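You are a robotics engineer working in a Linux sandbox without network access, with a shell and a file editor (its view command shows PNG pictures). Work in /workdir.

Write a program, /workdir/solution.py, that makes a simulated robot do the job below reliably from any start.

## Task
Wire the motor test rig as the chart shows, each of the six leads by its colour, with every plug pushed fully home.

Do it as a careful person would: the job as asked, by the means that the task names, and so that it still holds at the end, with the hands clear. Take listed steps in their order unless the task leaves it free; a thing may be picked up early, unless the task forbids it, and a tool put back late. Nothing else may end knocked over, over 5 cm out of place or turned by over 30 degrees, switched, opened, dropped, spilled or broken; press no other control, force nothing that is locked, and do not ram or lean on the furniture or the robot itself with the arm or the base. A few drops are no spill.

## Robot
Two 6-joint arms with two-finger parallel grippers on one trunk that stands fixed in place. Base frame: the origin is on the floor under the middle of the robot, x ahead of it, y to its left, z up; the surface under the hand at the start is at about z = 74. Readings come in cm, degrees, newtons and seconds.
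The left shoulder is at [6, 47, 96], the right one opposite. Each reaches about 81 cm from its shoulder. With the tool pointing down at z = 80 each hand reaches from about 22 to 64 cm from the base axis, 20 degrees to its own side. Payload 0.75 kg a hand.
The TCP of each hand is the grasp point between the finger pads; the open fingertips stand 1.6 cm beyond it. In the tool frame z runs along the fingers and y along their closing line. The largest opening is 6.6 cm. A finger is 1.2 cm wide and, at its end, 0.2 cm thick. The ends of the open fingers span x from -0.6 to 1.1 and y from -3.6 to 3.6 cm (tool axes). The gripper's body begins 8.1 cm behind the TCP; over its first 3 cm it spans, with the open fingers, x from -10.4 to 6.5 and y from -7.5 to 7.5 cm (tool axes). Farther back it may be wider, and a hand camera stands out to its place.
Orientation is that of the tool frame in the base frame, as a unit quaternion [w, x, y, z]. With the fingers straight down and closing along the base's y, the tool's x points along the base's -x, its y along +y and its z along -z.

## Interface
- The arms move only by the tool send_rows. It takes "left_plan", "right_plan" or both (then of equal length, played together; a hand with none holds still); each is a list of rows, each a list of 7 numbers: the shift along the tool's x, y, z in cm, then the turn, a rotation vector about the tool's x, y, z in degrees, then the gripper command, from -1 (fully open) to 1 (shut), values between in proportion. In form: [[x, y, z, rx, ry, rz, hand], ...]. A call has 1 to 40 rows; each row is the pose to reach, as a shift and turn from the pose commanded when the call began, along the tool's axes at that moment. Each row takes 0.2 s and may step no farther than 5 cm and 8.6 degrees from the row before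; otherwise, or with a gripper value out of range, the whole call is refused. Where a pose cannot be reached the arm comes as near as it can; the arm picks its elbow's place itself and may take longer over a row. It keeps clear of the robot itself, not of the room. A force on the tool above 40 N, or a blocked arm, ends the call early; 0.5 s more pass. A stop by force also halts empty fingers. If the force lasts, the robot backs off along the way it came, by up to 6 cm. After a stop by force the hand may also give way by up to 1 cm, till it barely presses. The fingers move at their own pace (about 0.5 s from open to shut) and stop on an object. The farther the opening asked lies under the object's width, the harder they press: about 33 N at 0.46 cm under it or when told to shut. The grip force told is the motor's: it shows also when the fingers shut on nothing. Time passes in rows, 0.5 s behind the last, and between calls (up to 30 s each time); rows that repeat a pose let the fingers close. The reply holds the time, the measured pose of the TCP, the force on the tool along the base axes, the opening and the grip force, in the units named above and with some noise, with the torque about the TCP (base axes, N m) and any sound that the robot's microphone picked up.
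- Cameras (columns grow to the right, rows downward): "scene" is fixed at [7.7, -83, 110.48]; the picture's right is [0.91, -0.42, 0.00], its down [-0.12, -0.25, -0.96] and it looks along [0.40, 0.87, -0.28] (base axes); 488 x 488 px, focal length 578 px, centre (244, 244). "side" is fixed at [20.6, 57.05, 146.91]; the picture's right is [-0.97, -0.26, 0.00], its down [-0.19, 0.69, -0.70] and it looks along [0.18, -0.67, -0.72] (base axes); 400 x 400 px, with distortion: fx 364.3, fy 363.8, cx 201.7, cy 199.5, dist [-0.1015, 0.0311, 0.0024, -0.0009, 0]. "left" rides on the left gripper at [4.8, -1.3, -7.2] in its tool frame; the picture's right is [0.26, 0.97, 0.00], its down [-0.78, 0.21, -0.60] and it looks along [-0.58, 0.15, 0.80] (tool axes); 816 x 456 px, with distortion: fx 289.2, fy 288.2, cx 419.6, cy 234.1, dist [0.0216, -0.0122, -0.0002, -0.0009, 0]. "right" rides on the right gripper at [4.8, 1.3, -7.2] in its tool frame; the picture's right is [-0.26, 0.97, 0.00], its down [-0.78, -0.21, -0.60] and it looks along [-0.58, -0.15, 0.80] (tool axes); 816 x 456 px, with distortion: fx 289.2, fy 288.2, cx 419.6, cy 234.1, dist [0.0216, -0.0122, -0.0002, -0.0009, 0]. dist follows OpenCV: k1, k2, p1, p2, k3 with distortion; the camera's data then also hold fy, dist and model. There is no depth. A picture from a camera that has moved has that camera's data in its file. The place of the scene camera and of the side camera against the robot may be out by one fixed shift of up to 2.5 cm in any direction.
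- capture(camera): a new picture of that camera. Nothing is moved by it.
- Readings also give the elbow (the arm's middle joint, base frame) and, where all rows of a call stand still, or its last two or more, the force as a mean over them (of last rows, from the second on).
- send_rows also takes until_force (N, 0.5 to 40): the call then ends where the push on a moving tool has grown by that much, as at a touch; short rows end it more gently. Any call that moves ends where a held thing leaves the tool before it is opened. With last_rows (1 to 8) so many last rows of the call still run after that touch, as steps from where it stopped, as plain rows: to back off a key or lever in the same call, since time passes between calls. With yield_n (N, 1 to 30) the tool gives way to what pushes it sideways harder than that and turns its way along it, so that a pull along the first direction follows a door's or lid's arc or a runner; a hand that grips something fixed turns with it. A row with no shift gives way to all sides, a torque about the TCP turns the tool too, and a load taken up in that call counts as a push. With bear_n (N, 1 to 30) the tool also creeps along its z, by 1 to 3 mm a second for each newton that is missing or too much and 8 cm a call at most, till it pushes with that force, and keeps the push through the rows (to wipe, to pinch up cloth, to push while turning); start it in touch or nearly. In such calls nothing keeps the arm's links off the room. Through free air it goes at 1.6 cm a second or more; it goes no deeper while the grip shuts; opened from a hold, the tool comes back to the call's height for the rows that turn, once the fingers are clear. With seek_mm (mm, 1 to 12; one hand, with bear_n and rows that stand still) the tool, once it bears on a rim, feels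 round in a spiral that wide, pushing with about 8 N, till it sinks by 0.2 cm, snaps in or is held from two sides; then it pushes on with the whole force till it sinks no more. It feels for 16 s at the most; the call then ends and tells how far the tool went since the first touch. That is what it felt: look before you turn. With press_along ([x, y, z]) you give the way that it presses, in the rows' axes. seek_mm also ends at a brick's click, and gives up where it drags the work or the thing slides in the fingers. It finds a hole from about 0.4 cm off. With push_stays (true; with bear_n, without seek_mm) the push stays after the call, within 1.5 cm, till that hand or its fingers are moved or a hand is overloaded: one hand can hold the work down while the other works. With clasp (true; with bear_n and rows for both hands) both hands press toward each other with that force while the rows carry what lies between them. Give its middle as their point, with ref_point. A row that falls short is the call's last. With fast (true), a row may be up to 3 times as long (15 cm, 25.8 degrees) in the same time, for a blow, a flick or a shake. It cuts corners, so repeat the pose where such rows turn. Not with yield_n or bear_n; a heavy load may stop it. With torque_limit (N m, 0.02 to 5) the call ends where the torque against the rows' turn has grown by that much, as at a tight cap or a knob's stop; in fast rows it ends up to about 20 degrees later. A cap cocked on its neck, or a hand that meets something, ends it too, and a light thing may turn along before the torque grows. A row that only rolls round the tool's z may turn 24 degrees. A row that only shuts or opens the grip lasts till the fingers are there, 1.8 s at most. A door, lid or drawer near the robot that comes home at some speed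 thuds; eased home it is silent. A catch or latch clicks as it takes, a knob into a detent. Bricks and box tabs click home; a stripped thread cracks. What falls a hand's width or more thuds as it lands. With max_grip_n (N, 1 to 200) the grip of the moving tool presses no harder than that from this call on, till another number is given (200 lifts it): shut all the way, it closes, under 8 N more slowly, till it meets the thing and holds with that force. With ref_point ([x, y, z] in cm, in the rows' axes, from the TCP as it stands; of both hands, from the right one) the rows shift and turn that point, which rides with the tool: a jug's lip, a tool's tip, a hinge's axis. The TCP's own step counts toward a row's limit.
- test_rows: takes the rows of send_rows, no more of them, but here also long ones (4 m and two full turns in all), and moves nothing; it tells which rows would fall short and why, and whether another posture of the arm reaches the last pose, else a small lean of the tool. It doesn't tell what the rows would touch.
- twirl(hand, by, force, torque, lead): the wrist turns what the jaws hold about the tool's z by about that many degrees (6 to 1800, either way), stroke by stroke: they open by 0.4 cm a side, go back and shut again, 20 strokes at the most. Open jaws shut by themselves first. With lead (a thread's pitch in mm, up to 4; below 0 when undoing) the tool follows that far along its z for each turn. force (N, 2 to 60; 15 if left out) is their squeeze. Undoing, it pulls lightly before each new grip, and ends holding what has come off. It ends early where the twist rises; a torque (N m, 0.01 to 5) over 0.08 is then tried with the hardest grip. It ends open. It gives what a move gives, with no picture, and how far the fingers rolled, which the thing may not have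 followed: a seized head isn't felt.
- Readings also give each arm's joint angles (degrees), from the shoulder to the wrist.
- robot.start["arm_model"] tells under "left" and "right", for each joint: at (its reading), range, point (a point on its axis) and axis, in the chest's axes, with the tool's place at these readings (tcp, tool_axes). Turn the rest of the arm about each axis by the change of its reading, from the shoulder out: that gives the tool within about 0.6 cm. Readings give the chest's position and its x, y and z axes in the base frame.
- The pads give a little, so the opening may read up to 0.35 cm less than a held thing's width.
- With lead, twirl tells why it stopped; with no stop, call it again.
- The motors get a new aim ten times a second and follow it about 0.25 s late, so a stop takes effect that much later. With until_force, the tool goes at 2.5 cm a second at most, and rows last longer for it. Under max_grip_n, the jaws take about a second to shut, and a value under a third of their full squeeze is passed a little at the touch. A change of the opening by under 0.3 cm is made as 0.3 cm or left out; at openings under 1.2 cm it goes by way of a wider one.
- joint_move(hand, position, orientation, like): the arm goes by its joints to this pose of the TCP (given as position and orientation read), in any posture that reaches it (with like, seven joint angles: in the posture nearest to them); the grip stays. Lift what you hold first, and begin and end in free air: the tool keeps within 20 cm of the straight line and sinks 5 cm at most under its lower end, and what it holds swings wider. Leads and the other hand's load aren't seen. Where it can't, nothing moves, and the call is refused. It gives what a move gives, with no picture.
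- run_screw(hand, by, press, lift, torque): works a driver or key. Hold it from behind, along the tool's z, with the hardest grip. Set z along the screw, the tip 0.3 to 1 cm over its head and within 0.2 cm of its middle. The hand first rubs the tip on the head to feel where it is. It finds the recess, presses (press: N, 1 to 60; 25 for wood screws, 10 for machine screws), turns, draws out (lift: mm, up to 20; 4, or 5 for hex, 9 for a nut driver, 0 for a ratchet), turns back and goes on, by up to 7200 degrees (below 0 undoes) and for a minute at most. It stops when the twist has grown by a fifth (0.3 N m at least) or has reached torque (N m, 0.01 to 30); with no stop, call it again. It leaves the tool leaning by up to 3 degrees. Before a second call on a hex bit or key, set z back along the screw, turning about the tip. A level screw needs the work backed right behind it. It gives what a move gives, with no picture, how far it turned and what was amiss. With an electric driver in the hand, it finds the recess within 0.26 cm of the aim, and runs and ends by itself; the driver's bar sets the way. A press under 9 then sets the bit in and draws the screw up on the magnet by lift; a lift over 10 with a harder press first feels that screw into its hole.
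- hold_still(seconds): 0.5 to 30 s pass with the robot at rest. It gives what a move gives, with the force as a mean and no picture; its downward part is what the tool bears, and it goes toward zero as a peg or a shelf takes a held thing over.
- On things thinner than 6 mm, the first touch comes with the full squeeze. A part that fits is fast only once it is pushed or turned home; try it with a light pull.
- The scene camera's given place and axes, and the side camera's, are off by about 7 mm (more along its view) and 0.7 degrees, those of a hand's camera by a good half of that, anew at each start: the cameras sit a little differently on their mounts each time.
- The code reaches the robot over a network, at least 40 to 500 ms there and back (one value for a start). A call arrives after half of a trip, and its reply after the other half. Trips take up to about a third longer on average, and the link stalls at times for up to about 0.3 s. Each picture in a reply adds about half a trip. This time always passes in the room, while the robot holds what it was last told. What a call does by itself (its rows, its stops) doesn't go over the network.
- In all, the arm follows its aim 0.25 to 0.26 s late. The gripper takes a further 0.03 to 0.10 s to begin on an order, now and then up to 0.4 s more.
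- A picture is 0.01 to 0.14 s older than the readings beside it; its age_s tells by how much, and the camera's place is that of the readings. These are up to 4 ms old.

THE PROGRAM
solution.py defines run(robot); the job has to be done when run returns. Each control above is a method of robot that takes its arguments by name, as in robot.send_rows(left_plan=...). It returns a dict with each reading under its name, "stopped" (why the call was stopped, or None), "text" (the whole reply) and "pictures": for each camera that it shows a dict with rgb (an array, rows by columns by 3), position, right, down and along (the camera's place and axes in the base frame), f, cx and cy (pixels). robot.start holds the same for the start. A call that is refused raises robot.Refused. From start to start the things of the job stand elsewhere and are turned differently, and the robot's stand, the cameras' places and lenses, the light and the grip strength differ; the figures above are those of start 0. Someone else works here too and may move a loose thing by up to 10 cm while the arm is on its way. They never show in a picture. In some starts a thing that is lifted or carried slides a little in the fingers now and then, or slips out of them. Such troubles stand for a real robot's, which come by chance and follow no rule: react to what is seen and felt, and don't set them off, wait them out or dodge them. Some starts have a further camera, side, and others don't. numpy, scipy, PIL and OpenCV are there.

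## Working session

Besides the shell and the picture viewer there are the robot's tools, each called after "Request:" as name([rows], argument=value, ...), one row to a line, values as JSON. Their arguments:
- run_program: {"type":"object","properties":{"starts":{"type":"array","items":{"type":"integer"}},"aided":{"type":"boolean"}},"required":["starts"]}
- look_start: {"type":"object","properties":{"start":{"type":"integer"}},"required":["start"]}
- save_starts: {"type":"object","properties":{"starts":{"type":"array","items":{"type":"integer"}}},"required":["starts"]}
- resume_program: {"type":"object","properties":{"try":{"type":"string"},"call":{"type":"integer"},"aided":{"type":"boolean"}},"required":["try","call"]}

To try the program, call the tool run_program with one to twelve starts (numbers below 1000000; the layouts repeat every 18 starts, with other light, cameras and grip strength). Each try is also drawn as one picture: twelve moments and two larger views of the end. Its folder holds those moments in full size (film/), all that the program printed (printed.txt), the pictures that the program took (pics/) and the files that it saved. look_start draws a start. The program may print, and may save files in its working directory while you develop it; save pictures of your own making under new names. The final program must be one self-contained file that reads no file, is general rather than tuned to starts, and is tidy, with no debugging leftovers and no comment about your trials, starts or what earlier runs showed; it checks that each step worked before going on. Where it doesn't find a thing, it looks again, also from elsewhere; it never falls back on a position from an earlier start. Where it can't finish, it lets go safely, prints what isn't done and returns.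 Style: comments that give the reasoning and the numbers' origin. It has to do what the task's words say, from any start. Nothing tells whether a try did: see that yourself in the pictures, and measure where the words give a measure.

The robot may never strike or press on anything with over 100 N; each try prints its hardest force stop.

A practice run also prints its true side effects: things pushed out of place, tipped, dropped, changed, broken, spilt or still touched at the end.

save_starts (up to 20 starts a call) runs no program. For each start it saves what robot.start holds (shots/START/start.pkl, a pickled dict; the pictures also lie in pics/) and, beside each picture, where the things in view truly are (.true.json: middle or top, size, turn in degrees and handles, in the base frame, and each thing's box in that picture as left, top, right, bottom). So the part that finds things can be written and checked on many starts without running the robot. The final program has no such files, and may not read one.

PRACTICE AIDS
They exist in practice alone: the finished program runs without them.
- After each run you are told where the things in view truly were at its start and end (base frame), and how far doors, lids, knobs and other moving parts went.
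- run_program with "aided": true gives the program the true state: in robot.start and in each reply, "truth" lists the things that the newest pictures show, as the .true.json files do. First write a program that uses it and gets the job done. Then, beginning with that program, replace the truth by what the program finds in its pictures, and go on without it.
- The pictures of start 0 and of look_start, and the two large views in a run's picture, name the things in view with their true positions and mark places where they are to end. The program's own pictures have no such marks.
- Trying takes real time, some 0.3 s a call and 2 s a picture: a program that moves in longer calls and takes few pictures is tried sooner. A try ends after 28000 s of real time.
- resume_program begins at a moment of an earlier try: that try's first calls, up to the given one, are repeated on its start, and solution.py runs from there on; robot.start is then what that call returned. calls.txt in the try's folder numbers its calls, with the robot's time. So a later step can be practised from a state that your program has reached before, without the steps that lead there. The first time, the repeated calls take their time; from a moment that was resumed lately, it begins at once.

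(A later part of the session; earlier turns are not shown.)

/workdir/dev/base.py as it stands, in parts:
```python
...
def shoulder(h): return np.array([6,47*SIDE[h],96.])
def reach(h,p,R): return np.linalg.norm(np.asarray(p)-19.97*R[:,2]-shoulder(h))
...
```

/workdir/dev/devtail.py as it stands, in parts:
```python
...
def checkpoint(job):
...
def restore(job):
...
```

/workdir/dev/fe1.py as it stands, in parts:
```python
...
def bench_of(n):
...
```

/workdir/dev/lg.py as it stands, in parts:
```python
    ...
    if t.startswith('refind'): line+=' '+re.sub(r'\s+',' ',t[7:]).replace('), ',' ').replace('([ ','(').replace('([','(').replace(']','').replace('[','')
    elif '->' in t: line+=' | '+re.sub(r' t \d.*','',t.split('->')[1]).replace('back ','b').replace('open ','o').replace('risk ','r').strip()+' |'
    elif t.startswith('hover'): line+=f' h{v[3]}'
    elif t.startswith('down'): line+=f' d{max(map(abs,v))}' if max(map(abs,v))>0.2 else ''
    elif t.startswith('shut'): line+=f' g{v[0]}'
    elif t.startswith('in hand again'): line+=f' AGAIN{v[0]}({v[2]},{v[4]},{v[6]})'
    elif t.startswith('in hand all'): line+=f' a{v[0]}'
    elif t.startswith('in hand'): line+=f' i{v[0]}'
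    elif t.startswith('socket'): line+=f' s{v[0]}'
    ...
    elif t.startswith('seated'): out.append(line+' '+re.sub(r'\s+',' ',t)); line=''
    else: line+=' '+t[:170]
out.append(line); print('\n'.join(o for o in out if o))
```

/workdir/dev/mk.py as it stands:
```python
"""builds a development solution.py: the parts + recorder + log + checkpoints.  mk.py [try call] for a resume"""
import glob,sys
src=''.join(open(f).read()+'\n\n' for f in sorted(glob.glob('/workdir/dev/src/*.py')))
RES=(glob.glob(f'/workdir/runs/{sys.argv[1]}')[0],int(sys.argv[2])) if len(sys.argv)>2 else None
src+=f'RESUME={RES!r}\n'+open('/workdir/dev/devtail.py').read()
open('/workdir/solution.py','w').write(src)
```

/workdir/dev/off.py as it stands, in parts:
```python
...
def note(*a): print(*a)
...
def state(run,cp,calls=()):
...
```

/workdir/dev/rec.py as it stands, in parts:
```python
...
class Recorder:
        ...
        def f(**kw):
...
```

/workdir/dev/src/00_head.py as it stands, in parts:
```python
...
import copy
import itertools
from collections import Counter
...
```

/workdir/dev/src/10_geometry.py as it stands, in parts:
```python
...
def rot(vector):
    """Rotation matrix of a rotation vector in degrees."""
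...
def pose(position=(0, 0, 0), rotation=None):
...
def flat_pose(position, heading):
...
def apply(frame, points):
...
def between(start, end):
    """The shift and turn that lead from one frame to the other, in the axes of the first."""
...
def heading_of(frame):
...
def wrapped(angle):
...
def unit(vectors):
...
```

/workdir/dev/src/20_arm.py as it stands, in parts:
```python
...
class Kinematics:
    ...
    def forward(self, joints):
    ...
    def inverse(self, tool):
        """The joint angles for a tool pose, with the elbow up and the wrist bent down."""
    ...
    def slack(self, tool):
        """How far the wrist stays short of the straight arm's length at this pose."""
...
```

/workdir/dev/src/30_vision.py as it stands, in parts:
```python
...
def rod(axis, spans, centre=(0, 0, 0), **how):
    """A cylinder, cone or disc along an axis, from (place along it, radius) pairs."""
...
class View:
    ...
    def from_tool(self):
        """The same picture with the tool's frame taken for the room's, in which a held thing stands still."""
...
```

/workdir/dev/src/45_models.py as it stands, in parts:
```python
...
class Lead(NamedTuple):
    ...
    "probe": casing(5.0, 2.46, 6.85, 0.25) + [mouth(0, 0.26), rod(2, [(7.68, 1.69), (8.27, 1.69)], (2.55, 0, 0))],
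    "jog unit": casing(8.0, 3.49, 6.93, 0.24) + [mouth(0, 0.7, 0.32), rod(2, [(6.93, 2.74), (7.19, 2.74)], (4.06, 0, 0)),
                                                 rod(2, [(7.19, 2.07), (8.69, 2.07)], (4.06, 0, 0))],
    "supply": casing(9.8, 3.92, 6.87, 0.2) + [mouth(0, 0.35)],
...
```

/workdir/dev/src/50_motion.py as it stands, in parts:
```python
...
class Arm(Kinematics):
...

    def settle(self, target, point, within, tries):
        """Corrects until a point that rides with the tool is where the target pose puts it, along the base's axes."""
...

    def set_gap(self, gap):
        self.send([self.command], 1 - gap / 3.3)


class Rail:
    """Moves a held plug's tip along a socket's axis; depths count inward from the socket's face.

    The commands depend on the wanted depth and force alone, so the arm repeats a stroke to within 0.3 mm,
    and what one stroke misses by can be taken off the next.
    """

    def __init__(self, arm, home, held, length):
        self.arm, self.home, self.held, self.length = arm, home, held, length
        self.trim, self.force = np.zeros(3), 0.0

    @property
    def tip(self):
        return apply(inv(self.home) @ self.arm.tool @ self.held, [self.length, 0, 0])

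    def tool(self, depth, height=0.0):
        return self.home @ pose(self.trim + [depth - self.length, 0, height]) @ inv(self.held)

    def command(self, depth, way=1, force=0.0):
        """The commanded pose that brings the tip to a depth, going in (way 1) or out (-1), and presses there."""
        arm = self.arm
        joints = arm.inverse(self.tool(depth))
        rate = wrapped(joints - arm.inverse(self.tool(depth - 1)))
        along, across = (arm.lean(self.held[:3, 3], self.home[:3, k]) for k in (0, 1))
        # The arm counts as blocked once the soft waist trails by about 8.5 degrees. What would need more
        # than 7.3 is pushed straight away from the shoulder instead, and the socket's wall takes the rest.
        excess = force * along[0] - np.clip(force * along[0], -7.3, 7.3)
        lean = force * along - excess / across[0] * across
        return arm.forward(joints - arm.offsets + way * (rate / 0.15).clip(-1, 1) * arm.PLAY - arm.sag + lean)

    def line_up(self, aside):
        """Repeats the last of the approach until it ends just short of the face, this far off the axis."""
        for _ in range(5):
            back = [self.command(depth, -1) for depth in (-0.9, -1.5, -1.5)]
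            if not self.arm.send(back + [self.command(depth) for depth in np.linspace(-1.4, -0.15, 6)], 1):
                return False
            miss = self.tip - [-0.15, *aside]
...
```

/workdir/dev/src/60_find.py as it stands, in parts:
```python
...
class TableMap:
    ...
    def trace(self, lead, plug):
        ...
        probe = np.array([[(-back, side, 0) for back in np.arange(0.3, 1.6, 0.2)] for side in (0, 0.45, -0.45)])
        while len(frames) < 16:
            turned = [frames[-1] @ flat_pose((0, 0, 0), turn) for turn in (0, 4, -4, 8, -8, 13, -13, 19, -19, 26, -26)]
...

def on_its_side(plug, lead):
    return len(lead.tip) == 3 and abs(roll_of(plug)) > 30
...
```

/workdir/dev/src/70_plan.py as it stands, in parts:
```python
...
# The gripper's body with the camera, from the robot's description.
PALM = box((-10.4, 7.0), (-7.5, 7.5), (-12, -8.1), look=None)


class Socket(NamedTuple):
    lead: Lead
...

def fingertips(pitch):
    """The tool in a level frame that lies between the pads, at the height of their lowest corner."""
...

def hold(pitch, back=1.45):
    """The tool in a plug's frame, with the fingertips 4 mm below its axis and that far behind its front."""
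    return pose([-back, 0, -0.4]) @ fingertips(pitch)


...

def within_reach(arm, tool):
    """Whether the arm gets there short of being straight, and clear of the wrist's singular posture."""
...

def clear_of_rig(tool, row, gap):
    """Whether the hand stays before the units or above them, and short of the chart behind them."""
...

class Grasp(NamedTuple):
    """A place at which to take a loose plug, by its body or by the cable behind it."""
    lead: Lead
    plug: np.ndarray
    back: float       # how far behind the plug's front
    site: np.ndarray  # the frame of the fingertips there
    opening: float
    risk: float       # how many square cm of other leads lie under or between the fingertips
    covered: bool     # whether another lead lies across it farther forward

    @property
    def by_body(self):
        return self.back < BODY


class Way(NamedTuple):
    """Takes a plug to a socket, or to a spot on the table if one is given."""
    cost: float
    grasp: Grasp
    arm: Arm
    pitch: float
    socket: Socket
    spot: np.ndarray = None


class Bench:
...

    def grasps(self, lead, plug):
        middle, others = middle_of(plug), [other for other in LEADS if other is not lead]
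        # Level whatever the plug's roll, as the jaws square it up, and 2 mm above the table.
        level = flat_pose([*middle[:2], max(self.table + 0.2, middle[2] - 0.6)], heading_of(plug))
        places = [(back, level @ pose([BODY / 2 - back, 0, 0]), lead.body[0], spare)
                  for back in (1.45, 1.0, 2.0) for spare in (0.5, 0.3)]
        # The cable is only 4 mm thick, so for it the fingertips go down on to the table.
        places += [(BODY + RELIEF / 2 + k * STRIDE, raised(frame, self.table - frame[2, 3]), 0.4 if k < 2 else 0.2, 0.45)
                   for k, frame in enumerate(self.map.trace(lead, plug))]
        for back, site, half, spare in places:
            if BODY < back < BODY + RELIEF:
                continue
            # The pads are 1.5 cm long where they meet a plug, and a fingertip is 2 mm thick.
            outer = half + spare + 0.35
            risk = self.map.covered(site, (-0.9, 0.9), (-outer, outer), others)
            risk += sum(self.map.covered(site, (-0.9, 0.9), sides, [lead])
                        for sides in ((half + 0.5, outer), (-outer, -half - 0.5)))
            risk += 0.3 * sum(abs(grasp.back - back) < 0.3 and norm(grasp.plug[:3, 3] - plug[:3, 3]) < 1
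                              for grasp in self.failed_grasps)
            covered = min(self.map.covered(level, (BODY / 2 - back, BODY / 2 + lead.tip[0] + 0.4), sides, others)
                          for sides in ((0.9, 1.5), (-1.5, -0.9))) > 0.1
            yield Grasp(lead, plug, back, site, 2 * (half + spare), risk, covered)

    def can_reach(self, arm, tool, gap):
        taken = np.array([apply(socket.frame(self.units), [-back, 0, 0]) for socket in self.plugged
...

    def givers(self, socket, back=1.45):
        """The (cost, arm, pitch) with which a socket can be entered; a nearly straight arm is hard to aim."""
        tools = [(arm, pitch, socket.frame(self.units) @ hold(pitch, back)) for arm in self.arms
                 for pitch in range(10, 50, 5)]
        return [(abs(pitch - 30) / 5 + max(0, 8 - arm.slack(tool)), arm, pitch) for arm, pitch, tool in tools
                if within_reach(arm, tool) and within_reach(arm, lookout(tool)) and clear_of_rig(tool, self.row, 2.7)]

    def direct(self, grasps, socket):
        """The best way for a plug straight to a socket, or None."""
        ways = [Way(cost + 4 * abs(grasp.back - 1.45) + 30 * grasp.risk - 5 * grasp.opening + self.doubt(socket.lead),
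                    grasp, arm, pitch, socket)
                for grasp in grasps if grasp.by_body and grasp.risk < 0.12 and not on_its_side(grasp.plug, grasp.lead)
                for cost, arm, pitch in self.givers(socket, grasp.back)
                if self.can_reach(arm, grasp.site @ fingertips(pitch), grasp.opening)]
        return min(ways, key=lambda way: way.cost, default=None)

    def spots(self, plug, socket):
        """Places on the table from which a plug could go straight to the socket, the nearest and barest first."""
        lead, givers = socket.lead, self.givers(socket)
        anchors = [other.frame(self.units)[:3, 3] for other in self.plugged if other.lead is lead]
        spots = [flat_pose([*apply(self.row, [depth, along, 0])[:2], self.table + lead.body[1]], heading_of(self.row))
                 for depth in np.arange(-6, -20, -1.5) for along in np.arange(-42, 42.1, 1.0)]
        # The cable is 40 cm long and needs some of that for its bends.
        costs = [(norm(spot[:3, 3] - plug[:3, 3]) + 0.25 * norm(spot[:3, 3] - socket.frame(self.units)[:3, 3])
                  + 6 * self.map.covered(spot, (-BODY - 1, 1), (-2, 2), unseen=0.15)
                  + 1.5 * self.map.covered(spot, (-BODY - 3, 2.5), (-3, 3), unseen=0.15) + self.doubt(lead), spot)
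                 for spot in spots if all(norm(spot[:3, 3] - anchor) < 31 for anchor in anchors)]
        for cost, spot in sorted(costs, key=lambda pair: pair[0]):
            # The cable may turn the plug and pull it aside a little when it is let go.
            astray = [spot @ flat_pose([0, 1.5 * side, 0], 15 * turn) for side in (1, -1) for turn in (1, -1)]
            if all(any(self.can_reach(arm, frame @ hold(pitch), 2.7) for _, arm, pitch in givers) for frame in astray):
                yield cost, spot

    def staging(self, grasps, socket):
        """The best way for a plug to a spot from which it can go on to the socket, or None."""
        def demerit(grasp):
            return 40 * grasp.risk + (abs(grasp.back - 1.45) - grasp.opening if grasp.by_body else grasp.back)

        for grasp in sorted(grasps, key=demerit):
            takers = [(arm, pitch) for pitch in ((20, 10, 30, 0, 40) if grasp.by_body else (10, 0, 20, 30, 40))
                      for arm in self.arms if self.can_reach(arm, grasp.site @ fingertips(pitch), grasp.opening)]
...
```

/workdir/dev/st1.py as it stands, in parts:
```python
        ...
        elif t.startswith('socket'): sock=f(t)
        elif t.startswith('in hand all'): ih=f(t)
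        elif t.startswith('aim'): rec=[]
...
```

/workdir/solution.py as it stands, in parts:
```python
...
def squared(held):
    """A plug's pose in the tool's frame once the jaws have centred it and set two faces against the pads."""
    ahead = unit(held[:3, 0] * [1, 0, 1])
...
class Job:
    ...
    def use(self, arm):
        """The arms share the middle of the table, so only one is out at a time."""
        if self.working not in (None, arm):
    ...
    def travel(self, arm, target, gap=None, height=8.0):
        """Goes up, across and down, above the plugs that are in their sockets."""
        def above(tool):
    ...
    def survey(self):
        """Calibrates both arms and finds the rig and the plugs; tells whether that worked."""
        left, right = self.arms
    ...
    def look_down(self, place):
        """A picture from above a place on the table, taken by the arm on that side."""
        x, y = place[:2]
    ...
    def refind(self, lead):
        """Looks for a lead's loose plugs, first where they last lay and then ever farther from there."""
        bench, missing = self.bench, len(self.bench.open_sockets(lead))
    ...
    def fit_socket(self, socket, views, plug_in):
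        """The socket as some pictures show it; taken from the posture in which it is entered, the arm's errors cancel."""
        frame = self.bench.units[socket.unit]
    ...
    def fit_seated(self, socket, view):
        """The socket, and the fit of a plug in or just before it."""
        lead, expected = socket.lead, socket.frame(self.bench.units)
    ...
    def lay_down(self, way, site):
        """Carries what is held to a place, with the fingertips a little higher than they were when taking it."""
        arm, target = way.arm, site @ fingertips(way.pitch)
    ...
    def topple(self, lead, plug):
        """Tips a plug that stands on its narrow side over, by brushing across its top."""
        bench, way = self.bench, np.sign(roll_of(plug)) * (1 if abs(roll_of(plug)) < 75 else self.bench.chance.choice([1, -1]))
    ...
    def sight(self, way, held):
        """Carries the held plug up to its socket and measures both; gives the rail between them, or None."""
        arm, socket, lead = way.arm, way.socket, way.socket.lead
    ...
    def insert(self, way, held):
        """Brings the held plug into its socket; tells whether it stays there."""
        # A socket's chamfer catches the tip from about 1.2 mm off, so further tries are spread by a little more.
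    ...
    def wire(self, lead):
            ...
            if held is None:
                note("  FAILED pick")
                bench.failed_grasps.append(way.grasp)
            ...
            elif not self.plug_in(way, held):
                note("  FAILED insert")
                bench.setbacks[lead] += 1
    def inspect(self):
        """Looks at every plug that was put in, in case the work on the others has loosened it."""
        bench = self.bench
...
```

```bash
cd /workdir/dev; python - <<'E'
def sub(f,a,b):
    s=open(f).read(); assert s.count(a)==1,(f,a,s.count(a)); open(f,'w').write(s.replace(a,b))
sub('src/45_models.py','''rod(2, [(6.93, 2.74), (7.19, 2.74)], (4.06, 0, 0)),
                                                 rod(2, [(7.19, 2.07), (8.69, 2.07)], (4.06, 0, 0))]''','''rod(2, [(6.93, 2.72), (7.66, 2.72)], (4.05, 0, 0)),
                                                 rod(2, [(7.66, 2.11), (8.68, 2.11)], (4.05, 0, 0))]''')
s=open('src/50_motion.py').read()
a=s.index('    def settle('); 
s=s[:a]+'''    def set_gap(self, gap):
        self.send([self.command], 1 - gap / 3.3)


class Rail:
    """Moves a point that rides with the tool along the x axis of the frame home; depths count from its origin.

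    held is the frame in the tool that is to lie parallel to home, and the point lies length ahead in it.
    The commands depend on the wanted depth and force alone, so the arm repeats a stroke to within 0.3 mm,
    and what one stroke misses by can be taken off the next.
    """

    def __init__(self, arm, home, held, length=0.0):
        self.arm, self.home, self.held, self.length = arm, home, held, length
        self.trim, self.force = np.zeros(3), 0.0

    @property
    def tip(self):
        return apply(inv(self.home) @ self.arm.tool @ self.held, [self.length, 0, 0])

    def tool(self, depth, aside=(0, 0)):
        return self.home @ pose(self.trim + [depth - self.length, *aside]) @ inv(self.held)

    def command(self, depth, way=1, force=0.0):
        """The commanded pose that brings the tip to a depth, going in (way 1) or out (-1), and presses there."""
        arm = self.arm
        joints = arm.inverse(self.tool(depth))
        rate = wrapped(joints - arm.inverse(self.tool(depth - 1)))
        along, across = (arm.lean(self.held[:3, 3], self.home[:3, k]) for k in (0, 1))
        # The arm counts as blocked once the soft waist trails by about 8.5 degrees. What would need more
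        # than 7.3 is pushed straight away from the shoulder instead, and the socket's wall takes the rest.
        excess = force * along[0] - np.clip(force * along[0], -7.3, 7.3)
        lean = force * along - (excess and excess / across[0]) * across
        return arm.forward(joints - arm.offsets + way * (rate / 0.15).clip(-1, 1) * arm.PLAY - arm.sag + lean)

    def line_up(self, aside, within):
        """Repeats the last of the approach until it ends just short of depth 0, this far off the axis."""
        for _ in range(5):
            back = [self.command(depth, -1) for depth in (-0.9, -1.5, -1.5)]
            if not self.arm.send(back + [self.command(depth) for depth in np.linspace(-1.4, -0.15, 6)], self.arm.grip):
                return False
            miss = self.tip - [-0.15, *aside]
            note("    stroke", miss, "trim", self.trim)
            if (np.abs(miss) < within).all() or norm(miss) > 2:
                break
            self.trim -= 0.9 * miss
        return norm(miss[1:]) < 0.2

    def press(self, depth, force):
        """Goes on to a depth while the force changes smoothly, and stays there for a moment."""
        depths = np.linspace(min(self.tip[0] + 0.2, depth), depth, 4)
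        ramp = [self.command(at, 1, now) for at, now in zip(depths, np.linspace(self.force, force, 4))]
        done = self.arm.send(ramp + ramp[-1:], self.arm.grip)
        self.force = force if done else 0.0
        note("    press" if self.length else "    lower", force, between(self.home, self.arm.tool @ self.held @ pose([self.length, 0, 0])), self.arm.link.reply[self.arm.hand + "_wrist_force"], self.arm.link.reply.get("heard") or "", self.arm.link.robot.n)
        return done

    def push_home(self):
        """Presses a held plug ever harder while its tip is in the socket; tells whether it was heard to snap in."""
        link, snaps = self.arm.link, self.arm.link.snaps
        going = self.tip[0] > 0.3 or self.press(0.55, 8)
        for force in (14, 20, 26, 32, 40):
            # Against the face, the give of arm and pads alone reads as up to 0.57 cm of depth at 14 N.
            if not going or link.snaps > snaps or force > 14 and self.tip[0] < 0.6:
                break
            going = self.press(self.length + 0.1, force)
        if self.force:
            self.press(self.tip[0] - 0.1, 0)
        return link.snaps > snaps

    def withdraw(self):
        """Draws the tip out, with a light pull if need be; tells whether it came."""
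        for depth in (-1.5, -3.0):
            self.arm.send([self.command(at, -1) for at in np.linspace(self.tip[0], depth, 4)], self.arm.grip)
            note("    withdraw", self.tip)
            if self.tip[0] < 0.1:
                return True
        self.press(self.tip[0], 0)
        return False
'''
open('src/50_motion.py','w').write(s)

sub('src/60_find.py','while len(frames) < 16:','while len(frames) < 19:')
sub('src/60_find.py','''def on_its_side(''','''def dip_of(plug):
    """How far a plug points downward; a bend in its cable may hold it tilted by 20 degrees."""
    return np.degrees(np.arcsin(-plug[2, 0]))


def on_its_side(''')

s=open('src/70_plan.py').read()
a=s.index('def within_reach'); b=s.index('def clear_of_rig')
s=s[:a]+'''def within_reach(arm, tool, care=1.0):
    """Whether the arm gets there short of being straight, and clear of the wrist's singular posture.

    Plans are made with full care, which leaves room for things to turn out a little differently.
    """
    joints, spare = arm.inverse(tool), care * np.array([12, 4, 4, 12, 12, 12])  # the wrist's readings may be far off
    return (arm.slack(tool) > 1.8 * care and joints[4] > 16 * care and abs(joints[3]) < 110
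            and (joints > arm.limits[:, 0] + spare).all() and (joints < arm.limits[:, 1] - spare).all())


'''+s[b:]
a=s.index('class Grasp'); b=s.index('class Way')
s=s[:a]+'''class Grasp(NamedTuple):
    """A place at which to take a loose plug, by its body or by the cable behind it."""
    lead: Lead
    plug: np.ndarray
    back: float       # how far behind the plug's front
    skew: float       # how far the jaws are turned against the plug, which they square up as they shut
    site: np.ndarray  # the frame of the fingertips there
    opening: float
    risk: float       # how many square cm of other leads lie under or between the fingertips
    covered: bool     # whether something lies across it farther forward

    @property
    def by_body(self):
        return self.back < BODY

    @property
    def cost(self):
        """Best is a clear and square hold round the middle of the body, with a wide opening."""
        if self.by_body:
            return 40 * self.risk + 4 * abs(self.back - 1.45) + abs(self.skew) / 3 + 5 * (2.7 - self.opening)
        return 40 * self.risk + 1 + self.back


'''+s[b:]
a=s.index('    def grasps(self'); b=s.index('    def can_reach')
s=s[:a]+'''    def grasps(self, lead, plug):
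        middle, others = middle_of(plug), [other for other in LEADS if other is not lead]
        # Level whatever the plug's roll, as the jaws square it up, and 2 mm above the table.
        level = flat_pose([*middle[:2], max(self.table + 0.2, middle[2] - 0.6)], heading_of(plug))
        places = [(back, skew, level @ flat_pose([BODY / 2 - back, 0, 0], skew), width_at(lead, skew), spare)
                  for back in (1.45, 1.0, 2.0) for skew in SKEWS for spare in (0.5, 0.3)]
        # The cable is only 4 mm thick, so for it the fingertips go down on to the table.
        places += [(BODY + RELIEF / 2 + k * STRIDE, 0, raised(frame, self.table - frame[2, 3]), 0.4 if k < 2 else 0.2, 0.45)
                   for k, frame in enumerate(self.map.trace(lead, plug)) if k]
        under_sockets = apply(inv(self.row), plug[:3, 3])[0] > -BODY - RELIEF - lead.tip[0]
        for back, skew, site, half, spare in places:
            # The pads are 1.5 cm long where they meet a plug, and a fingertip is 2 mm thick.
            outer = half + spare + 0.35
            risk = self.map.covered(site, (-0.9, 0.9), (-outer, outer), others)
            risk += sum(self.map.covered(site, (-0.9, 0.9), sides, [lead])
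                        for sides in ((half + 0.5, outer), (-outer, -half - 0.5)))
            risk += 0.3 * sum(abs(grasp.back - back) < 0.3 and norm(grasp.plug[:3, 3] - plug[:3, 3]) < 1
                              for grasp in self.failed_grasps)
            crossed = min(self.map.covered(level, (BODY / 2 - back, BODY / 2 + lead.tip[0] + 0.4), sides, others)
                          for sides in ((0.9, 1.5), (-1.5, -0.9))) > 0.1
            yield Grasp(lead, plug, back, skew, site, 2 * (half + spare), risk, crossed or under_sockets and back > BODY)

'''+s[b:]
a=s.index('    def givers')
s=s[:a]+'''    def givers(self, socket, back=1.45):
        """The (cost, arm, pitch) with which a socket can be entered; a nearly straight arm is hard to aim."""
        home = socket.frame(self.units)
        tools = [(arm, pitch, home @ hold(pitch, back)) for arm in self.arms for pitch in range(10, 50, 5)]
        return [(abs(pitch - 30) / 5 + max(0, 8 - arm.slack(tool)), arm, pitch) for arm, pitch, tool in tools
                if within_reach(arm, tool) and within_reach(arm, lookout(tool))
                and clear_of_rig(home @ hold(pitch, back - 0.2), self.row, 2.7)]

    def direct(self, grasps, socket):
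        """The best way for a plug straight to a socket, or None."""
        grasps = [grasp for grasp in grasps if grasp.by_body and not on_its_side(grasp.plug, grasp.lead)]
        givers = {back: self.givers(socket, back) for back in {grasp.back for grasp in grasps}}
        ways = [Way(cost + grasp.cost + self.doubt(socket.lead), grasp, arm, pitch, socket)
                for grasp in grasps for cost, arm, pitch in givers[grasp.back]]
        return next((way for way in sorted(ways, key=lambda way: way.cost)
                     if self.can_reach(way.arm, way.grasp.site @ fingertips(way.pitch), way.grasp.opening)), None)

    def spots(self, plug, socket):
        """Places on the table from which a plug could go straight to the socket, the nearest and barest first."""
        lead, givers, goal = socket.lead, self.givers(socket), socket.frame(self.units)[:3, 3]
        anchors = [other.frame(self.units) for other in self.plugged if other.lead is lead]
        far_end = (anchors + [other for other in self.loose[lead] if other is not plug] + [plug])[0]
        far_along = apply(inv(self.row), far_end[:3, 3])[1]
        # Let go, a plug turns until it points away from the bottom of its cable's loop, some 27 cm before the row.
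        spots = [self.row @ flat_pose([depth, along, lead.body[1]], np.degrees(np.arctan2((along - far_along) / 2, depth + 27)))
                 for depth in np.arange(-6, -20, -1.5) for along in np.arange(-42, 42.1, 1.0)]
        # The cable is 37 cm long between its plugs and needs some of that for its bends.
        spots = [spot for spot in spots if all(norm((spot - anchor)[:3] @ [-BODY - RELIEF, 0, 0, 1]) < 33 for anchor in anchors)]
        costs = [norm(spot[:3, 3] - plug[:3, 3]) + 0.25 * norm(spot[:3, 3] - goal) + self.doubt(lead)
                 + 6 * self.map.covered(spot, (-BODY - 1, 1), (-2, 2), unseen=0.15)
                 + 1.5 * self.map.covered(spot, (-BODY - 3, 2.5), (-3, 3), unseen=0.15) for spot in spots]
        # It may spring back by a centimetre and turn by 15 degrees either way.
        for astray in ([flat_pose([0, side, 0], 15 * turn) for side in (1, -1) for turn in (1, -1)], [np.eye(4)]):
            for k in np.argsort(costs):
                if all(any(self.can_reach(arm, spots[k] @ error @ hold(pitch, 1.45, skew), 3.3)
                           for skew in SKEWS[:1] + SKEWS[-2:] for _, arm, pitch in givers[::-2]) for error in astray):
                    yield costs[k], spots[k]

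    def staging(self, grasps, socket):
        """The best way for a plug to a spot from which it can go on to the socket, or None."""
        spots = list(itertools.islice(self.spots(grasps[0].plug, socket), 25))
        for grasp in sorted(grasps, key=lambda grasp: grasp.cost):
            takers = [(arm, pitch) for pitch in ((20, 10, 30, 0, 40) if grasp.by_body else (10, 0, 20, 30, 40))
                      for arm in self.arms if self.can_reach(arm, grasp.site @ fingertips(pitch), grasp.opening)]
            for (cost, spot), (arm, pitch) in itertools.product(spots, takers):
                if self.can_reach(arm, spot @ hold(pitch, grasp.back), grasp.opening):
                    return Way(8 + cost / 5 + grasp.cost, grasp, arm, pitch, socket, spot)
        return None

    def next_way(self, lead):
        """What to do next with a lead: straight into a socket if possible, and with its two plugs going the nearer ways."""
        sockets, plugs = self.open_sockets(lead), self.loose[lead]
        grasps = [list(self.grasps(lead, plug)) for plug in plugs]

        def carry(k, socket):
            pairs = [(plugs[k], socket)] + list(zip(plugs[:k] + plugs[k + 1:], set(sockets) - {socket}))
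            return sum(norm(plug[:3, 3] - goal.frame(self.units)[:3, 3]) ** 2 for plug, goal in pairs) / 20

        def planned(plan):
            return [way._replace(cost=way.cost + carry(k, socket)) for k in range(len(plugs)) for socket in sockets
                    for way in [plan(grasps[k], socket)] if way]

        ways = planned(self.direct)
        ways = [way for way in ways if way.grasp.risk < 0.12] or ways + planned(self.staging)
        return min(ways, key=lambda way: way.cost, default=None)
'''
open('src/70_plan.py','w').write(s)
sub('src/70_plan.py','''def hold(pitch, back=1.45):
    """The tool in a plug's frame, with the fingertips 4 mm below its axis and that far behind its front."""
    return pose([-back, 0, -0.4]) @ fingertips(pitch)
''','''def hold(pitch, back=1.45, skew=0.0):
    """The tool in a plug's frame, with the fingertips 4 mm below its axis and that far behind its front."""
    return flat_pose([-back, 0, -0.4], skew) @ fingertips(pitch)


def width_at(lead, skew):
    """Half the opening that a plug takes up between pads 1.5 cm long that are turned against it."""
    return lead.body[0] / np.cos(np.radians(skew)) + 0.75 * np.tan(np.radians(abs(skew)))
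''')
sub('src/70_plan.py','''(-12, -8.1), look=None)
''','''(-12, -8.1), look=None)
# How far the jaws may be turned against a plug, which gains reach.
SKEWS = (0, 12, -12, 24, -24)
''')
sub('src/70_plan.py','''def fingertips(pitch):''','''@functools.cache
def fingertips(pitch):''')
sub('src/00_head.py','import itertools','import functools\nimport itertools')
sub('src/70_plan.py',"abs(self.skew) / 3 + 5 * (2.7 - self.opening)","abs(self.skew) / 5 + 10 * spare_lost")
sub('src/70_plan.py',"""        if self.by_body:
            return 40""","""        if self.by_body:
            spare_lost = width_at(self.lead, self.skew) + 0.5 - self.opening / 2
            return 40""")
E
python --version
```

```text
Python 3.13.15
```

```bash
cd /workdir/dev; cat > src/80_job.py <<'E'
# ------------------------------------------------------------------ the job

def squared(held):
    """A plug's pose in the tool's frame once the jaws have centred it and set two faces against the pads."""
    ahead = unit(held[:3, 0] * [1, 0, 1])
    across = np.array([0, np.sign(held[1, 1]), 0])
    return pose(middle_of(held) * [1, 0, 1], np.c_[ahead, across, np.cross(ahead, across)]) @ pose([BODY / 2, 0, 0])


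def shifted(plug, by, dip=0.0, roll=0.0):
    """A plug moved along its own axes and turned about its middle."""
    return plug @ pose(np.subtract(by, [BODY / 2, 0, 0]), rot([0, dip, 0]) @ rot([roll, 0, 0])) @ pose([BODY / 2, 0, 0])


class Job:
    def __init__(self, robot):
        self.link = Link(robot)
        self.arms = [Arm("left", self.link), Arm("right", self.link)]
        self.working = self.bench = None

    # ---- getting about

    def use(self, arm):
        """The arms share the middle of the table, so only one is out at a time."""
        if self.working not in (None, arm):
            self.travel(self.working, parked(self.working), gap=6.6)
        self.working = arm

    def travel(self, arm, target, gap=None, height=8.0):
        """Goes up, across and down, above the plugs that are in their sockets."""
        def above(tool):
            return raised(tool, max(0, self.bench.table + height - tool[2, 3]))

        if above(arm.tool)[2, 3] > arm.tool[2, 3] + 1 and not arm.move(above(arm.tool)):
            return False
        return arm.move(*arm.swing(arm.tool, above(target)), target, gap=gap)

    def descend(self, arm, site, pitch, opening, height=1.4):
        """Lowers the fingertips on to a level frame, after lining up at a height; tells whether they got there."""
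        downward = pose(rotation=rot([0, 90, 0]))
        rail = Rail(arm, raised(site, height) @ downward, inv(fingertips(pitch)) @ downward)
        arm.grip = 1 - opening / 3.3
        # Stopping half a centimetre short means that a finger has landed on something.
        return rail.line_up((0, 0), 0.1) and rail.press(height, 0) and rail.tip[0] > height - 0.5

    # ---- looking

    def survey(self):
        """Calibrates both arms and finds the rig and the plugs; tells whether that worked."""
        left, right = self.arms
        right.move(parked(right))
        views = []
        for shift in ((0, 0, 0), (-3, 3, 2), (-1, -3, 4)):
            fresh = [look_round(arm, shift) for arm in self.arms]
            views += sum(fresh, [])
            mounted = [calibrate_mount(arm, own[:4]) for arm, own in zip(self.arms, fresh)]
            # Well calibrated rays meet within about a third of a pixel.
            units = all(mounted) and calibrate_joints(self.arms, views) < 0.7 and find_rig(views)
            note("survey", mounted, units and units["driver"][:3, 3], left.offsets, right.offsets)
            if units:
                self.bench = Bench(self.arms, units)
                self.bench.chart(views)
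                self.bench.loose = {lead: [fit.frame for fit in self.bench.map.plugs(lead)] for lead in LEADS}
                return True
        return False

    def look_down(self, place):
        """A picture from above a place on the table, taken by the arm on that side."""
        x, y = place[:2]
        arm = self.working if self.working and y * self.working.side > -6 else self.arms[int(y < 0)]
        # Any farther forward, the gripper's body would come near the chart.
        target = tool_pose([np.clip(x, 26, self.bench.row[0, 3] - 6), y, self.bench.table + 13], 0, -12)
        while arm.slack(target) < 3:
            target[:2, 3] += unit(arm.shoulder[:2] - target[:2, 3])
        self.use(arm)
        self.travel(arm, target, gap=6.6)
        return arm.look()

    def refind(self, lead):
        """Looks for a lead's loose plugs, first where they last lay and then ever farther from there."""
        bench, missing = self.bench, len(self.bench.open_sockets(lead))
        places = [middle_of(plug) for plug in bench.loose[lead]] or [apply(bench.row, [-12, 2.5 * lead.port, 0])]
        last = np.mean(places, axis=0)
        if norm(places[0] - last) < 5:
            places = [last]
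        sweep = [apply(bench.row, [depth, along, 0]) for along in range(-40, 41, 10) for depth in (-7, -15, -23)]
        sweep = sorted(sweep, key=lambda place: norm(place - last))
        views, found = [], []
        for place in places + sweep:
            views.append(self.look_down(place))
            if len(views) >= len(places):
                bench.chart(views[-4:])
                found = [fit.frame for fit in bench.map.plugs(lead, missing)]
                if len(found) == missing or found and len(views) >= len(places) + 2:
                    break

        # What lies in the way is judged from nearly straight above, where height does not shift it.
        def overhead(plug):
            return min(views[-4:], key=lambda view: norm((view.camera[:3, 3] - middle_of(plug))[:2]))

        for plug in found:
            if norm((overhead(plug).tool[:3, 3] - middle_of(plug))[:2]) > 6:
                views.append(self.look_down(middle_of(plug)))
        if found:
            bench.chart(list({overhead(plug): None for plug in found}))
        bench.loose[lead] = found
        note("  refind", lead.name, len(views), [(middle_of(f), round(heading_of(f)), round(roll_of(f))) for f in found])

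    def close_look(self, arm, grasp):
        """The plug as seen from just above it, or None; it may have been moved meanwhile, or lie tilted."""
        view, fits = arm.look(), []
        for x, z, roll in itertools.product((0, -0.5, 0.5), (0, 0.4), (0, -25, 25)):
            # Tilted, a plug rests on its nose or its tail, with its middle higher.
            starts = [raised(shifted(grasp.plug, [x, 0, 0], dip, roll), z + abs(dip) / 45) for dip in (0, -12, 15)]
            fits += [fit_model([view], grasp.lead.solids(), start, [0.4, 0.4, 0.2, 5, 5, 6], (14, 9, 5, 3, 2))
                     for start in starts]
            best = max(fits, key=lambda fit: fit.share - abs(dip_of(fit.frame)) / 200)
            if best.share > 0.55:
                break
        note("  hover", (x, z, roll), round(best.share, 2), round(dip_of(best.frame)), between(grasp.plug, best.frame), self.link.robot.n)
        return best.frame if best.share > 0.5 else None

    def in_hand(self, views, lead, held):
        """The plug's pose in the tool's frame as some pictures show it, or None."""
        views, prior, reaches = [view.from_tool() for view in views], squared(held), (10, 6, 4, 2, 2)
        best = fit_model(views, lead.solids(), prior, [0.15, 0.05, 0.15, 1, 4, 1], reaches)
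        note("  in hand", round(best.share, 2), best.count, between(prior, best.frame), views[0].gap, self.link.robot.n)
        if best.share < 0.55:
            # It may have slid or swung between the pads; another pose has to fit clearly better to be believed.
            starts = [shifted(prior, [x, 0, z], dip) for x in (-0.6, 0, 0.6) for z in (-0.5, 0, 0.3) for dip in (-20, 0, 20)]
            fits = [fit_model(views, lead.solids(), start, [0.3, 0.05, 0.3, 1, 10, 1], reaches) for start in starts]
            best = max([best] + [fit for fit in fits if fit.share > best.share + 0.1], key=lambda fit: fit.share)
            note("  in hand again", round(best.share, 2), best.count, between(prior, best.frame))
        return best.frame if best.share > 0.33 else None

    def fit_socket(self, socket, views, plug_in):
        """The socket as some pictures show it; taken from the posture in which it is entered, the arm's errors cancel."""
        frame = self.bench.units[socket.unit]
        parts = UNITS[socket.unit] + placed(self.bench.plugged_parts(socket), inv(frame))
        hidden = {view: placed(socket.lead.solids(), inv(frame) @ plug_in(view)) for view in views}
        fit = fit_model(views, lambda view: parts + hidden[view], frame, [0.2, 0.2, 0.15, 0.4, 0.4, 0.5], (8, 5, 3, 2, 2))
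        note("  socket", round(fit.share, 2), fit.count, between(frame, fit.frame), fit.spread[:3])
        return socket.frame({socket.unit: fit.frame})

    def look_along(self, socket):
        """A picture of a socket from above and along the row, in which a plug stands out against the table."""
        home = socket.frame(self.bench.units)
        arms = sorted(self.arms, key=lambda arm: norm(arm.shoulder - home[:3, 3]))
        targets = [(arm, home @ tool_pose([-5.5, 7 * arm.side, 6.5], -70 * arm.side, pitch))
                   for pitch in (0, 10, 20, 30) for arm in arms]
        arm, target = next((pair for pair in targets if within_reach(*pair)), targets[0])
        self.use(arm)
        self.travel(arm, target, gap=6.6)
        return arm.look()

    def seated(self, socket):
        """The socket, and the fit of a plug in or just before it."""
        lead, expected, view = socket.lead, socket.frame(self.bench.units), self.look_along(socket)
        home = self.fit_socket(socket, [view], lambda view: expected)
        body, _, *tail = lead.solids()
        parts = [body, *tail] + placed(self.bench.plugged_parts(socket), inv(home))
        sigma = [0.3, 0.06, 0.06, 3 if len(lead.tip) == 3 else 20, 3, 3]
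        fits = [fit_model([view], parts, home @ pose([-out, 0, 0]), sigma, (6, 4, 3, 2))
                for out in np.arange(0, lead.tip[0], 0.3)]
        best = max(fits, key=lambda fit: fit.share)
        note("  seated", lead.name, socket.unit, round(best.share, 2), best.count, between(home, best.frame), self.link.robot.n)
        return home, best

    # ---- handling

    def pick(self, way):
        """Takes a plug just off the table; gives the way as it was taken and the plug's pose in the tool's frame."""
        arm, grasp, lead = way.arm, way.grasp, way.grasp.lead
        self.use(arm)
        arrived = self.travel(arm, raised(grasp.site, 3.5) @ fingertips(way.pitch), grasp.opening + 0.6 if grasp.by_body else 4.0)
        plug = self.close_look(arm, grasp) if arrived else None
        if plug is None:
            return way, None
        site = pose((middle_of(plug) - middle_of(grasp.plug)) * [1, 1, 0]) @ grasp.site
        if grasp.by_body and abs(dip_of(plug)) > 6:
            # The hand is tilted with the plug, so that it comes to the socket as planned.
            site = raised(site, max(0, middle_of(plug)[2] - 0.7 - site[2, 3]))
            pitches = [pitch for pitch in range(-10, 50, 5) if self.bench.can_reach(arm, site @ fingertips(pitch), grasp.opening)]
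            way = way._replace(pitch=min(pitches + [way.pitch], key=lambda pitch: abs(pitch + dip_of(plug) - way.pitch)))
            arm.move(raised(site, 3.5) @ fingertips(way.pitch))
        # The pads give by about a millimetre; a cable caught beside the plug shows as a wider opening.
        low, high = (2 * lead.body[0] - 0.3, 2 * lead.body[0] - 0.01) if grasp.by_body else (0.08, 0.75)
        if grasp.by_body and on_its_side(grasp.plug, lead):
            low = 2 * lead.body[1] - 0.3
        if self.descend(arm, site, way.pitch, grasp.opening):
            arm.set_gap(0)
        note("  shut", arm.gap, self.link.reply[arm.hand + "_wrist_force"])
        if not low < arm.gap < high:
            self.let_go(arm, grasp.opening)
            return way, None
        held = inv(arm.tool) @ plug
        if grasp.covered:
            # Drawn out backwards, it leaves behind what lies across it.
            back = min(grasp.back, BODY + RELIEF) + lead.tip[0] + 0.5
            arm.move(pose([0, 0, 0.2] - back * (site[:3, :3] @ rot([0, 0, -grasp.skew]))[:, 0]) @ arm.tool, stride=1.0, free=False)
        return way, held

    def let_go(self, arm, opening):
        arm.set_gap(opening)
        arm.move(pose([-0.4, 0, 3]) @ arm.tool)

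    def lay_down(self, way, site):
        """Carries what is held to a place, with the fingertips a little higher than they were when taking it."""
        arm, hand = way.arm, fingertips(way.pitch)
        # A plug that dangles from its cable would fold under it, unless the hand draws back as it sinks.
        dangling = max(0, way.grasp.back - BODY - RELIEF)
        start = site @ pose([dangling, 0, 1.5 + 1.2 * dangling])
        if self.travel(arm, start @ hand, height=max(7, way.grasp.back + 1)) and arm.gap > 0.08:
            arm.move(raised(site, 0.15) @ hand, stride=2.0, free=False)
        self.let_go(arm, way.grasp.opening + 0.3)

    def move_aside(self, way):
        site = way.spot @ pose([-way.grasp.back, 0, 0])
        self.lay_down(way, raised(site, way.grasp.site[2, 3] - site[2, 3]))
        plugs = self.bench.loose[way.grasp.lead]
        plugs[:] = [way.spot if plug is way.grasp.plug else plug for plug in plugs]

    def topple(self, lead, plug):
        """Tips a plug that stands on its narrow side over, by brushing across its top."""
        bench, way = self.bench, np.sign(roll_of(plug)) * (1 if abs(roll_of(plug)) < 75 else self.bench.chance.choice([1, -1]))
        # The fingertips pass above a plug that lies flat.
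        site = flat_pose([*middle_of(plug)[:2], bench.table + 2 * lead.body[1] + 0.05], heading_of(plug))
        for pitch, arm in itertools.product((10, 20, 30, 40), self.arms):
            start, end = (site @ pose([0, side * way, 0]) for side in (-1.4, 1.8))
            if all(bench.can_reach(arm, frame @ fingertips(pitch), 0) for frame in (start, end)):
                self.use(arm)
                if self.travel(arm, raised(start, 3) @ fingertips(pitch), gap=0) and self.descend(arm, start, pitch, 0, 0.8):
                    arm.move(end @ fingertips(pitch), stride=0.5, free=False)
                note("  topple", arm.hand, pitch, way, between(end @ fingertips(pitch), arm.tool))
                return

    def sight(self, way, held):
        """Carries the held plug up to its socket and measures both; gives the rail between them, or None."""
        arm, socket, lead = way.arm, way.socket, way.socket.lead
        rail = Rail(arm, socket.frame(self.bench.units), held, lead.tip[0])
        # A plug that slides in the fingers or slips out of them stops the arm on the way.
        if not any(arm.gap > lead.body[0] and self.travel(arm, lookout(rail.tool(rail.length))) for _ in range(2)):
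            note("  lost", arm.gap)
            return None
        # A dark plug shows best against the table and a light one against the casing. With the hand
        # a little to the camera's side, the socket shows between the fingers.
        views = [arm.look()]
        if not arm.move(rail.tool(-2.5, (-0.6 * arm.side, 0.8))):
            return None
        views.append(arm.look())
        rail.held = self.in_hand(views, lead, held)
        if rail.held is None:
            return None
        end = rail.tool(rail.length - 0.1)
        if not (within_reach(arm, end, care=0.5) and clear_of_rig(end, self.bench.row, 2) and arm.move(rail.tool(-0.9))):
            note("  awkward", arm.slack(end), arm.inverse(end), clear_of_rig(end, self.bench.row, 2))
            return None
        views.append(arm.look())
        fit = fit_model([view.from_tool() for view in views], lead.solids(), rail.held, [0.1, 0.05, 0.1, 1, 3, 1], (4, 3, 2, 2))
        note("  in hand all", round(fit.share, 2), fit.count, between(rail.held, fit.frame))
        rail.held = fit.frame
        rail.home = self.fit_socket(socket, views[1:], lambda view: view.tool @ rail.held)
        return rail

    def insert(self, way, held):
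        """Brings the held plug into its socket; tells whether it stays there."""
        # A socket's chamfer catches the tip from about 1.2 mm off, so further tries are spread by a little more.
        for aims in ([(0, 0), (0, 0.15)], [(0, -0.15), (0, 0.08)], [(0.18, 0), (-0.18, 0)]):
            rail = self.sight(way, squared(held))
            if rail is None:
                return False
            held = rail.held
            for aside in aims:
                note("  aim", aside)
                if rail.line_up(aside, (0.2, 0.05, 0.05)) and rail.push_home():
                    return True
                if not rail.withdraw():
                    note("  STUCK")
                    return True
                if way.arm.gap < way.socket.lead.body[0]:
                    return False
        return False

    def plug_in(self, way, held):
        arm, bench, lead = way.arm, self.bench, way.socket.lead
        others = [plug for plug in bench.loose[lead] if plug is not way.grasp.plug]
        if self.insert(way, held):
            self.let_go(arm, 2 * lead.body[0] + 0.9)
            bench.plugged.add(way.socket)
            bench.loose[lead] = others
            return True
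        if arm.gap < 0.08:
            # It has slipped out, and lies somewhere below the hand.
            bench.loose[lead] = others + [flat_pose([*arm.tool[:2, 3], bench.table], 0)]
            self.let_go(arm, way.grasp.opening)
        else:
            arm.move(pose(-1.5 * bench.row[:3, 0]) @ arm.tool)
            self.lay_down(way, way.grasp.site @ flat_pose((0, 0, 0), -way.grasp.skew))
        return False

    def plan(self, lead):
        """The next way for a lead, after a look at what the first pictures have left out."""
        bench = self.bench
        way = bench.next_way(lead)
        if way is None:
            # The fingers may have hidden the cable.
            places = [apply(plug, [-8, side, 0]) for plug in bench.loose[lead] for side in (4, -4)]
        elif way.spot is not None and norm(way.spot[:2, 3] - way.grasp.plug[:2, 3]) > 7:
            places = [middle_of(way.spot)]
        else:
            return way
        bench.chart(bench.map.views + [self.look_down(place) for place in places])
        return bench.next_way(lead)

    def wire(self, lead, patient):
        """Works on a lead until both its plugs are in, for at most eight attempts."""
        bench = self.bench
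        for attempt in range(8):
            if not bench.open_sockets(lead):
                return
            checkpoint(self)
            self.refind(lead)
            tipped = [plug for plug in bench.loose[lead] if on_its_side(plug, lead)]
            # A lead that lies across its neighbour is twisted by it, and falls flat once that has been moved.
            if not bench.loose[lead] or tipped and patient and attempt == 0:
                return
            way = self.plan(lead)
            if tipped and (way is None or way.spot is not None) and attempt % 3 < 2:
                self.topple(lead, tipped[0])
                continue
            if way is None:
                note("NO WAY", lead.name)
                return
            note(lead.name, "->", way.socket.unit, way.arm.hand, way.pitch, "back", way.grasp.back, f"skew{way.grasp.skew}" * bool(way.grasp.skew), "open", round(way.grasp.opening, 1), "risk", round(way.grasp.risk, 2), "covered" * int(way.grasp.covered), "" if way.spot is None else f"STAGE {way.spot[:2, 3]} {heading_of(way.spot):.0f}", "t", self.link.reply["time_s"], "call", self.link.robot.n)
            way, held = self.pick(way)
            if held is None:
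                note("  FAILED pick")
                bench.failed_grasps.append(way.grasp)
                bench.setbacks[lead] += 1
            elif way.spot is not None:
                self.move_aside(way)
                bench.setbacks[lead] += 0.5
            elif self.plug_in(way, held):
                bench.setbacks[lead] = 0
            else:
                note("  FAILED insert")
                bench.setbacks[lead] += 1

    def inspect(self):
        """Looks at every plug that was put in, in case the work on the others has loosened it."""
        bench = self.bench
        for socket in sorted(SOCKETS, key=lambda socket: socket.frame(bench.units)[1, 3]):
            self.seated(socket)


def run(robot):
    job = Job(robot)
    if restore(job) or job.survey():
        for turn in range(2):
            for k in (2, 0, 1, 3, 4, 5):
                job.wire(LEADS[k], patient=turn == 0)
        checkpoint(job)
        job.inspect()
        job.use(None)
        note("OPEN", [(socket.lead.name, socket.unit) for socket in SOCKETS if socket not in job.bench.plugged], "t", job.link.reply["time_s"], "call", robot.n)
E
cat > fe3.py <<'E'
from fe1 import *
import time
for n in range(18):
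    b=bench_of(n); out=[]
    for s in sorted(SOCKETS,key=lambda s:s.frame(b.units)[1,3]):
        home=s.frame(b.units); arms=sorted(b.arms,key=lambda arm: norm(arm.shoulder-home[:3,3]))
        T=[(arm,home@tool_pose([-5.5,7*arm.side,6.5],-70*arm.side,p),p) for p in (0,10,20,30) for arm in arms]
        x=next((t for t in T if within_reach(*t[:2])),None)
        out.append((x[0].hand[0]+str(x[2])+('' if clear_of_rig(x[1],b.row,6.6) else '!') if x else 'NONE')+':'+str(len(b.givers(s))))
    print(n,' '.join(out))
E
export OMP_NUM_THREADS=1; python fe3.py
cat > pl1.py <<'E'
from off import *
import time
for run,cp,name,calls in (('015_start21',139,'red',range(139,149)),('015_start21',157,'red',range(157,172)),('015_start21',303,'green',range(303,308)),('015_start21',317,'green',range(317,322)),('015_start21',199,'red',range(199,206))):
    b,arms,V=state(run,cp,calls); lead=next(l for l in LEADS if l.name==name); vs=[v for v in V.values() if v.tool[2,3]>84]
    b.chart(vs[-4:]); b.loose[lead]=[f.frame for f in b.map.plugs(lead,1)]; t=time.time(); w=b.next_way(lead)
    print(cp,middle_of(b.loose[lead][0]),round(heading_of(b.loose[lead][0])),w and (w.arm.hand,w.pitch,w.grasp.back,w.grasp.skew,round(w.grasp.opening,1),round(w.grasp.risk,2),None if w.spot is None else (w.spot[:2,3],round(heading_of(w.spot)))),round(time.time()-t,1))
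E
python pl1.py
```

```text
0 r0:2 r0:5 r0:7 r0:7 r0:7 r0:7 r0:8 l0:9 l0:7 l0:7 l0:7 l0:6
1 r0:2 r0:5 r0:7 r0:7 r0:7 r0:7 r0:8 l0:9 l0:7 l0:7 l0:7 l0:6
2 r0:3 r0:3 r0:4 r0:7 r0:7 r0:7 r0:7 r0:7 r0:5 l10:3 l0:7 l0:7
3 r0:3 r0:3 r0:7 r0:7 r0:7 r0:7 r0:6 r0:4 r10:2 l0:6 l0:7 l0:7
4 r0:2 r0:5 r0:7 r0:7 r0:7 r0:7 r0:7 r0:8 l0:7 l0:7 l0:7 l0:6
5 r0:2 r0:3 r0:7 r0:7 r0:7 r0:7 r0:7 r0:7 r0:9 l0:7 l0:7 l0:7
6 r0:2 r0:2 r0:2 r0:6 r0:7 r0:7 r0:7 r0:7 r0:7 r0:9 l0:7 l0:7
7 r0:2 r0:3 r0:7 r0:7 r0:7 r0:7 r0:7 r0:7 r0:9 l0:7 l0:7 l0:7
8 r0:2 r0:5 r0:7 r0:7 r0:7 r0:7 r0:7 r0:9 l0:7 l0:7 l0:7 l0:6
9 r0:3 r0:3 r0:4 r0:7 r0:7 r0:7 r0:7 r0:7 r0:6 l10:3 l0:7 l0:7
10 r0:5 r0:7 r0:7 r0:7 r0:10 l0:9 l0:7 l0:7 l0:7 l0:7 l0:5 l0:2
11 r0:2 r0:5 r0:7 r0:7 r0:7 r0:7 r0:8 l0:9 l0:7 l0:7 l0:7 l0:6
12 r0:3 r0:7 r0:7 r0:7 r0:7 r0:9 l0:9 l0:7 l0:7 l0:7 l0:7 l0:3
13 r0:3 r0:3 r0:7 r0:7 r0:7 r0:7 r0:7 r0:5 r10:3 l0:7 l0:7 l0:7
14 r0:2 r0:3 r0:6 r0:7 r0:7 r0:7 r0:7 r0:7 r0:9 l0:7 l0:7 l0:7
15 r0:3 r0:3 r0:7 r0:7 r0:7 r0:7 r0:7 r0:5 r10:2 l0:6 l0:7 l0:7
16 r0:2 r0:2 r0:6 r0:7 r0:7 r0:7 r0:7 r0:7 r0:10 l0:7 l0:7 l0:7
17 r0:2 r0:3 r0:7 r0:7 r0:7 r0:7 r0:7 r0:7 r0:9 l0:7 l0:7 l0:7
139 [51.42  3.78 74.31] -13 ('left', 20, 1.45, 0, np.float64(2.7), np.float32(0.05), (array([46.35, -3.89]), -30)) 0.6
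157 [44.23 -1.63 74.43] -29 ('right', 40, 1.45, 12, np.float64(3.0), np.float32(0.0), None) 0.0
303 [48.26 20.05 74.35] 14 ('left', 20, 1.45, 0, np.float64(2.7), np.float32(0.0), (array([41.87, -8.91]), -53)) 0.8
317 [36.78  2.42 74.4 ] -59 ('left', 20, 1.45, 0, np.float64(2.7), np.float32(0.0), (array([38.87, -7.93]), -60)) 0.7
199 [39.04 -6.29 74.74] -62 ('left', 10, 8.6, 0, 1.3, np.float32(0.0), (array([46.35, -3.89]), -30)) 0.6
```

```bash
cd /workdir/dev; python - <<'E'
s=open('lg.py').read()
s=s.replace("""line+=f' h{v[3]}'""","""line+=f' h{v[3]}'+(f'^{v[4]:.0f}' if abs(v[4])>6 else '')""")
s=s.replace("""    elif t.startswith('down'): line+=f' d{max(map(abs,v))}' if max(map(abs,v))>0.2 else ''""","""    elif t.startswith('lower'): m=max(abs(v[1]-1.4),abs(v[2]),abs(v[3])); line+=f' d{m:.2f}' if m>0.2 else ''""")
s=s.replace("""    elif t.startswith('in hand again'): line+=f' AGAIN{v[0]}({v[2]},{v[4]},{v[6]})'""","""    elif t.startswith('in hand again'): line+=f' AGAIN{v[0]}({v[2]},{v[4]},{v[6]})' if v[0]>last+0.05 else ''""")
s=s.replace("""line+=f' i{v[0]}'""","""line+=f' i{v[0]}'; last=v[0]""")
s=s.replace("""out.append(line+' '+re.sub(r'\\s+',' ',t)); line=''""","""line+=f' {t.split()[1][:3]}{t.split()[2][0]}:{v[0]}/{v[2]}'""")
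s=s.replace("""    else: line+=' '+t[:170]""","""    elif t.startswith('MISS'): line+=' M' if max(map(abs,v[1:]))<4 else ' '+t
    else: line+=' '+t[:170]""")
s=s.replace("""line+=' '+re.sub(r'\\s+',' ',t[7:]).replace('), ',' ').replace('([ ','(').replace('([','(').replace(']','').replace('[','')""","""line+=f' {t.split()[1]}{int(v[0])}'+''.join(f'({v[k]:.0f},{v[k+1]:.0f} {v[k+3]:.0f}°'+(f' r{v[k+4]:.0f}' if abs(v[k+4])>15 else '')+')' for k in range(1,len(v),5))""")
s=s.replace(""".replace('risk ','r').strip()""",""".replace('risk ','r').replace(' b1.45','').replace(' r0.0 ',' ').replace(' o2.7','').replace('right ','R').replace('left ','L').replace('  ',' ').strip()""")
open('lg.py','w').write(s)
E
python mk.py
```

```text
(no output)
```

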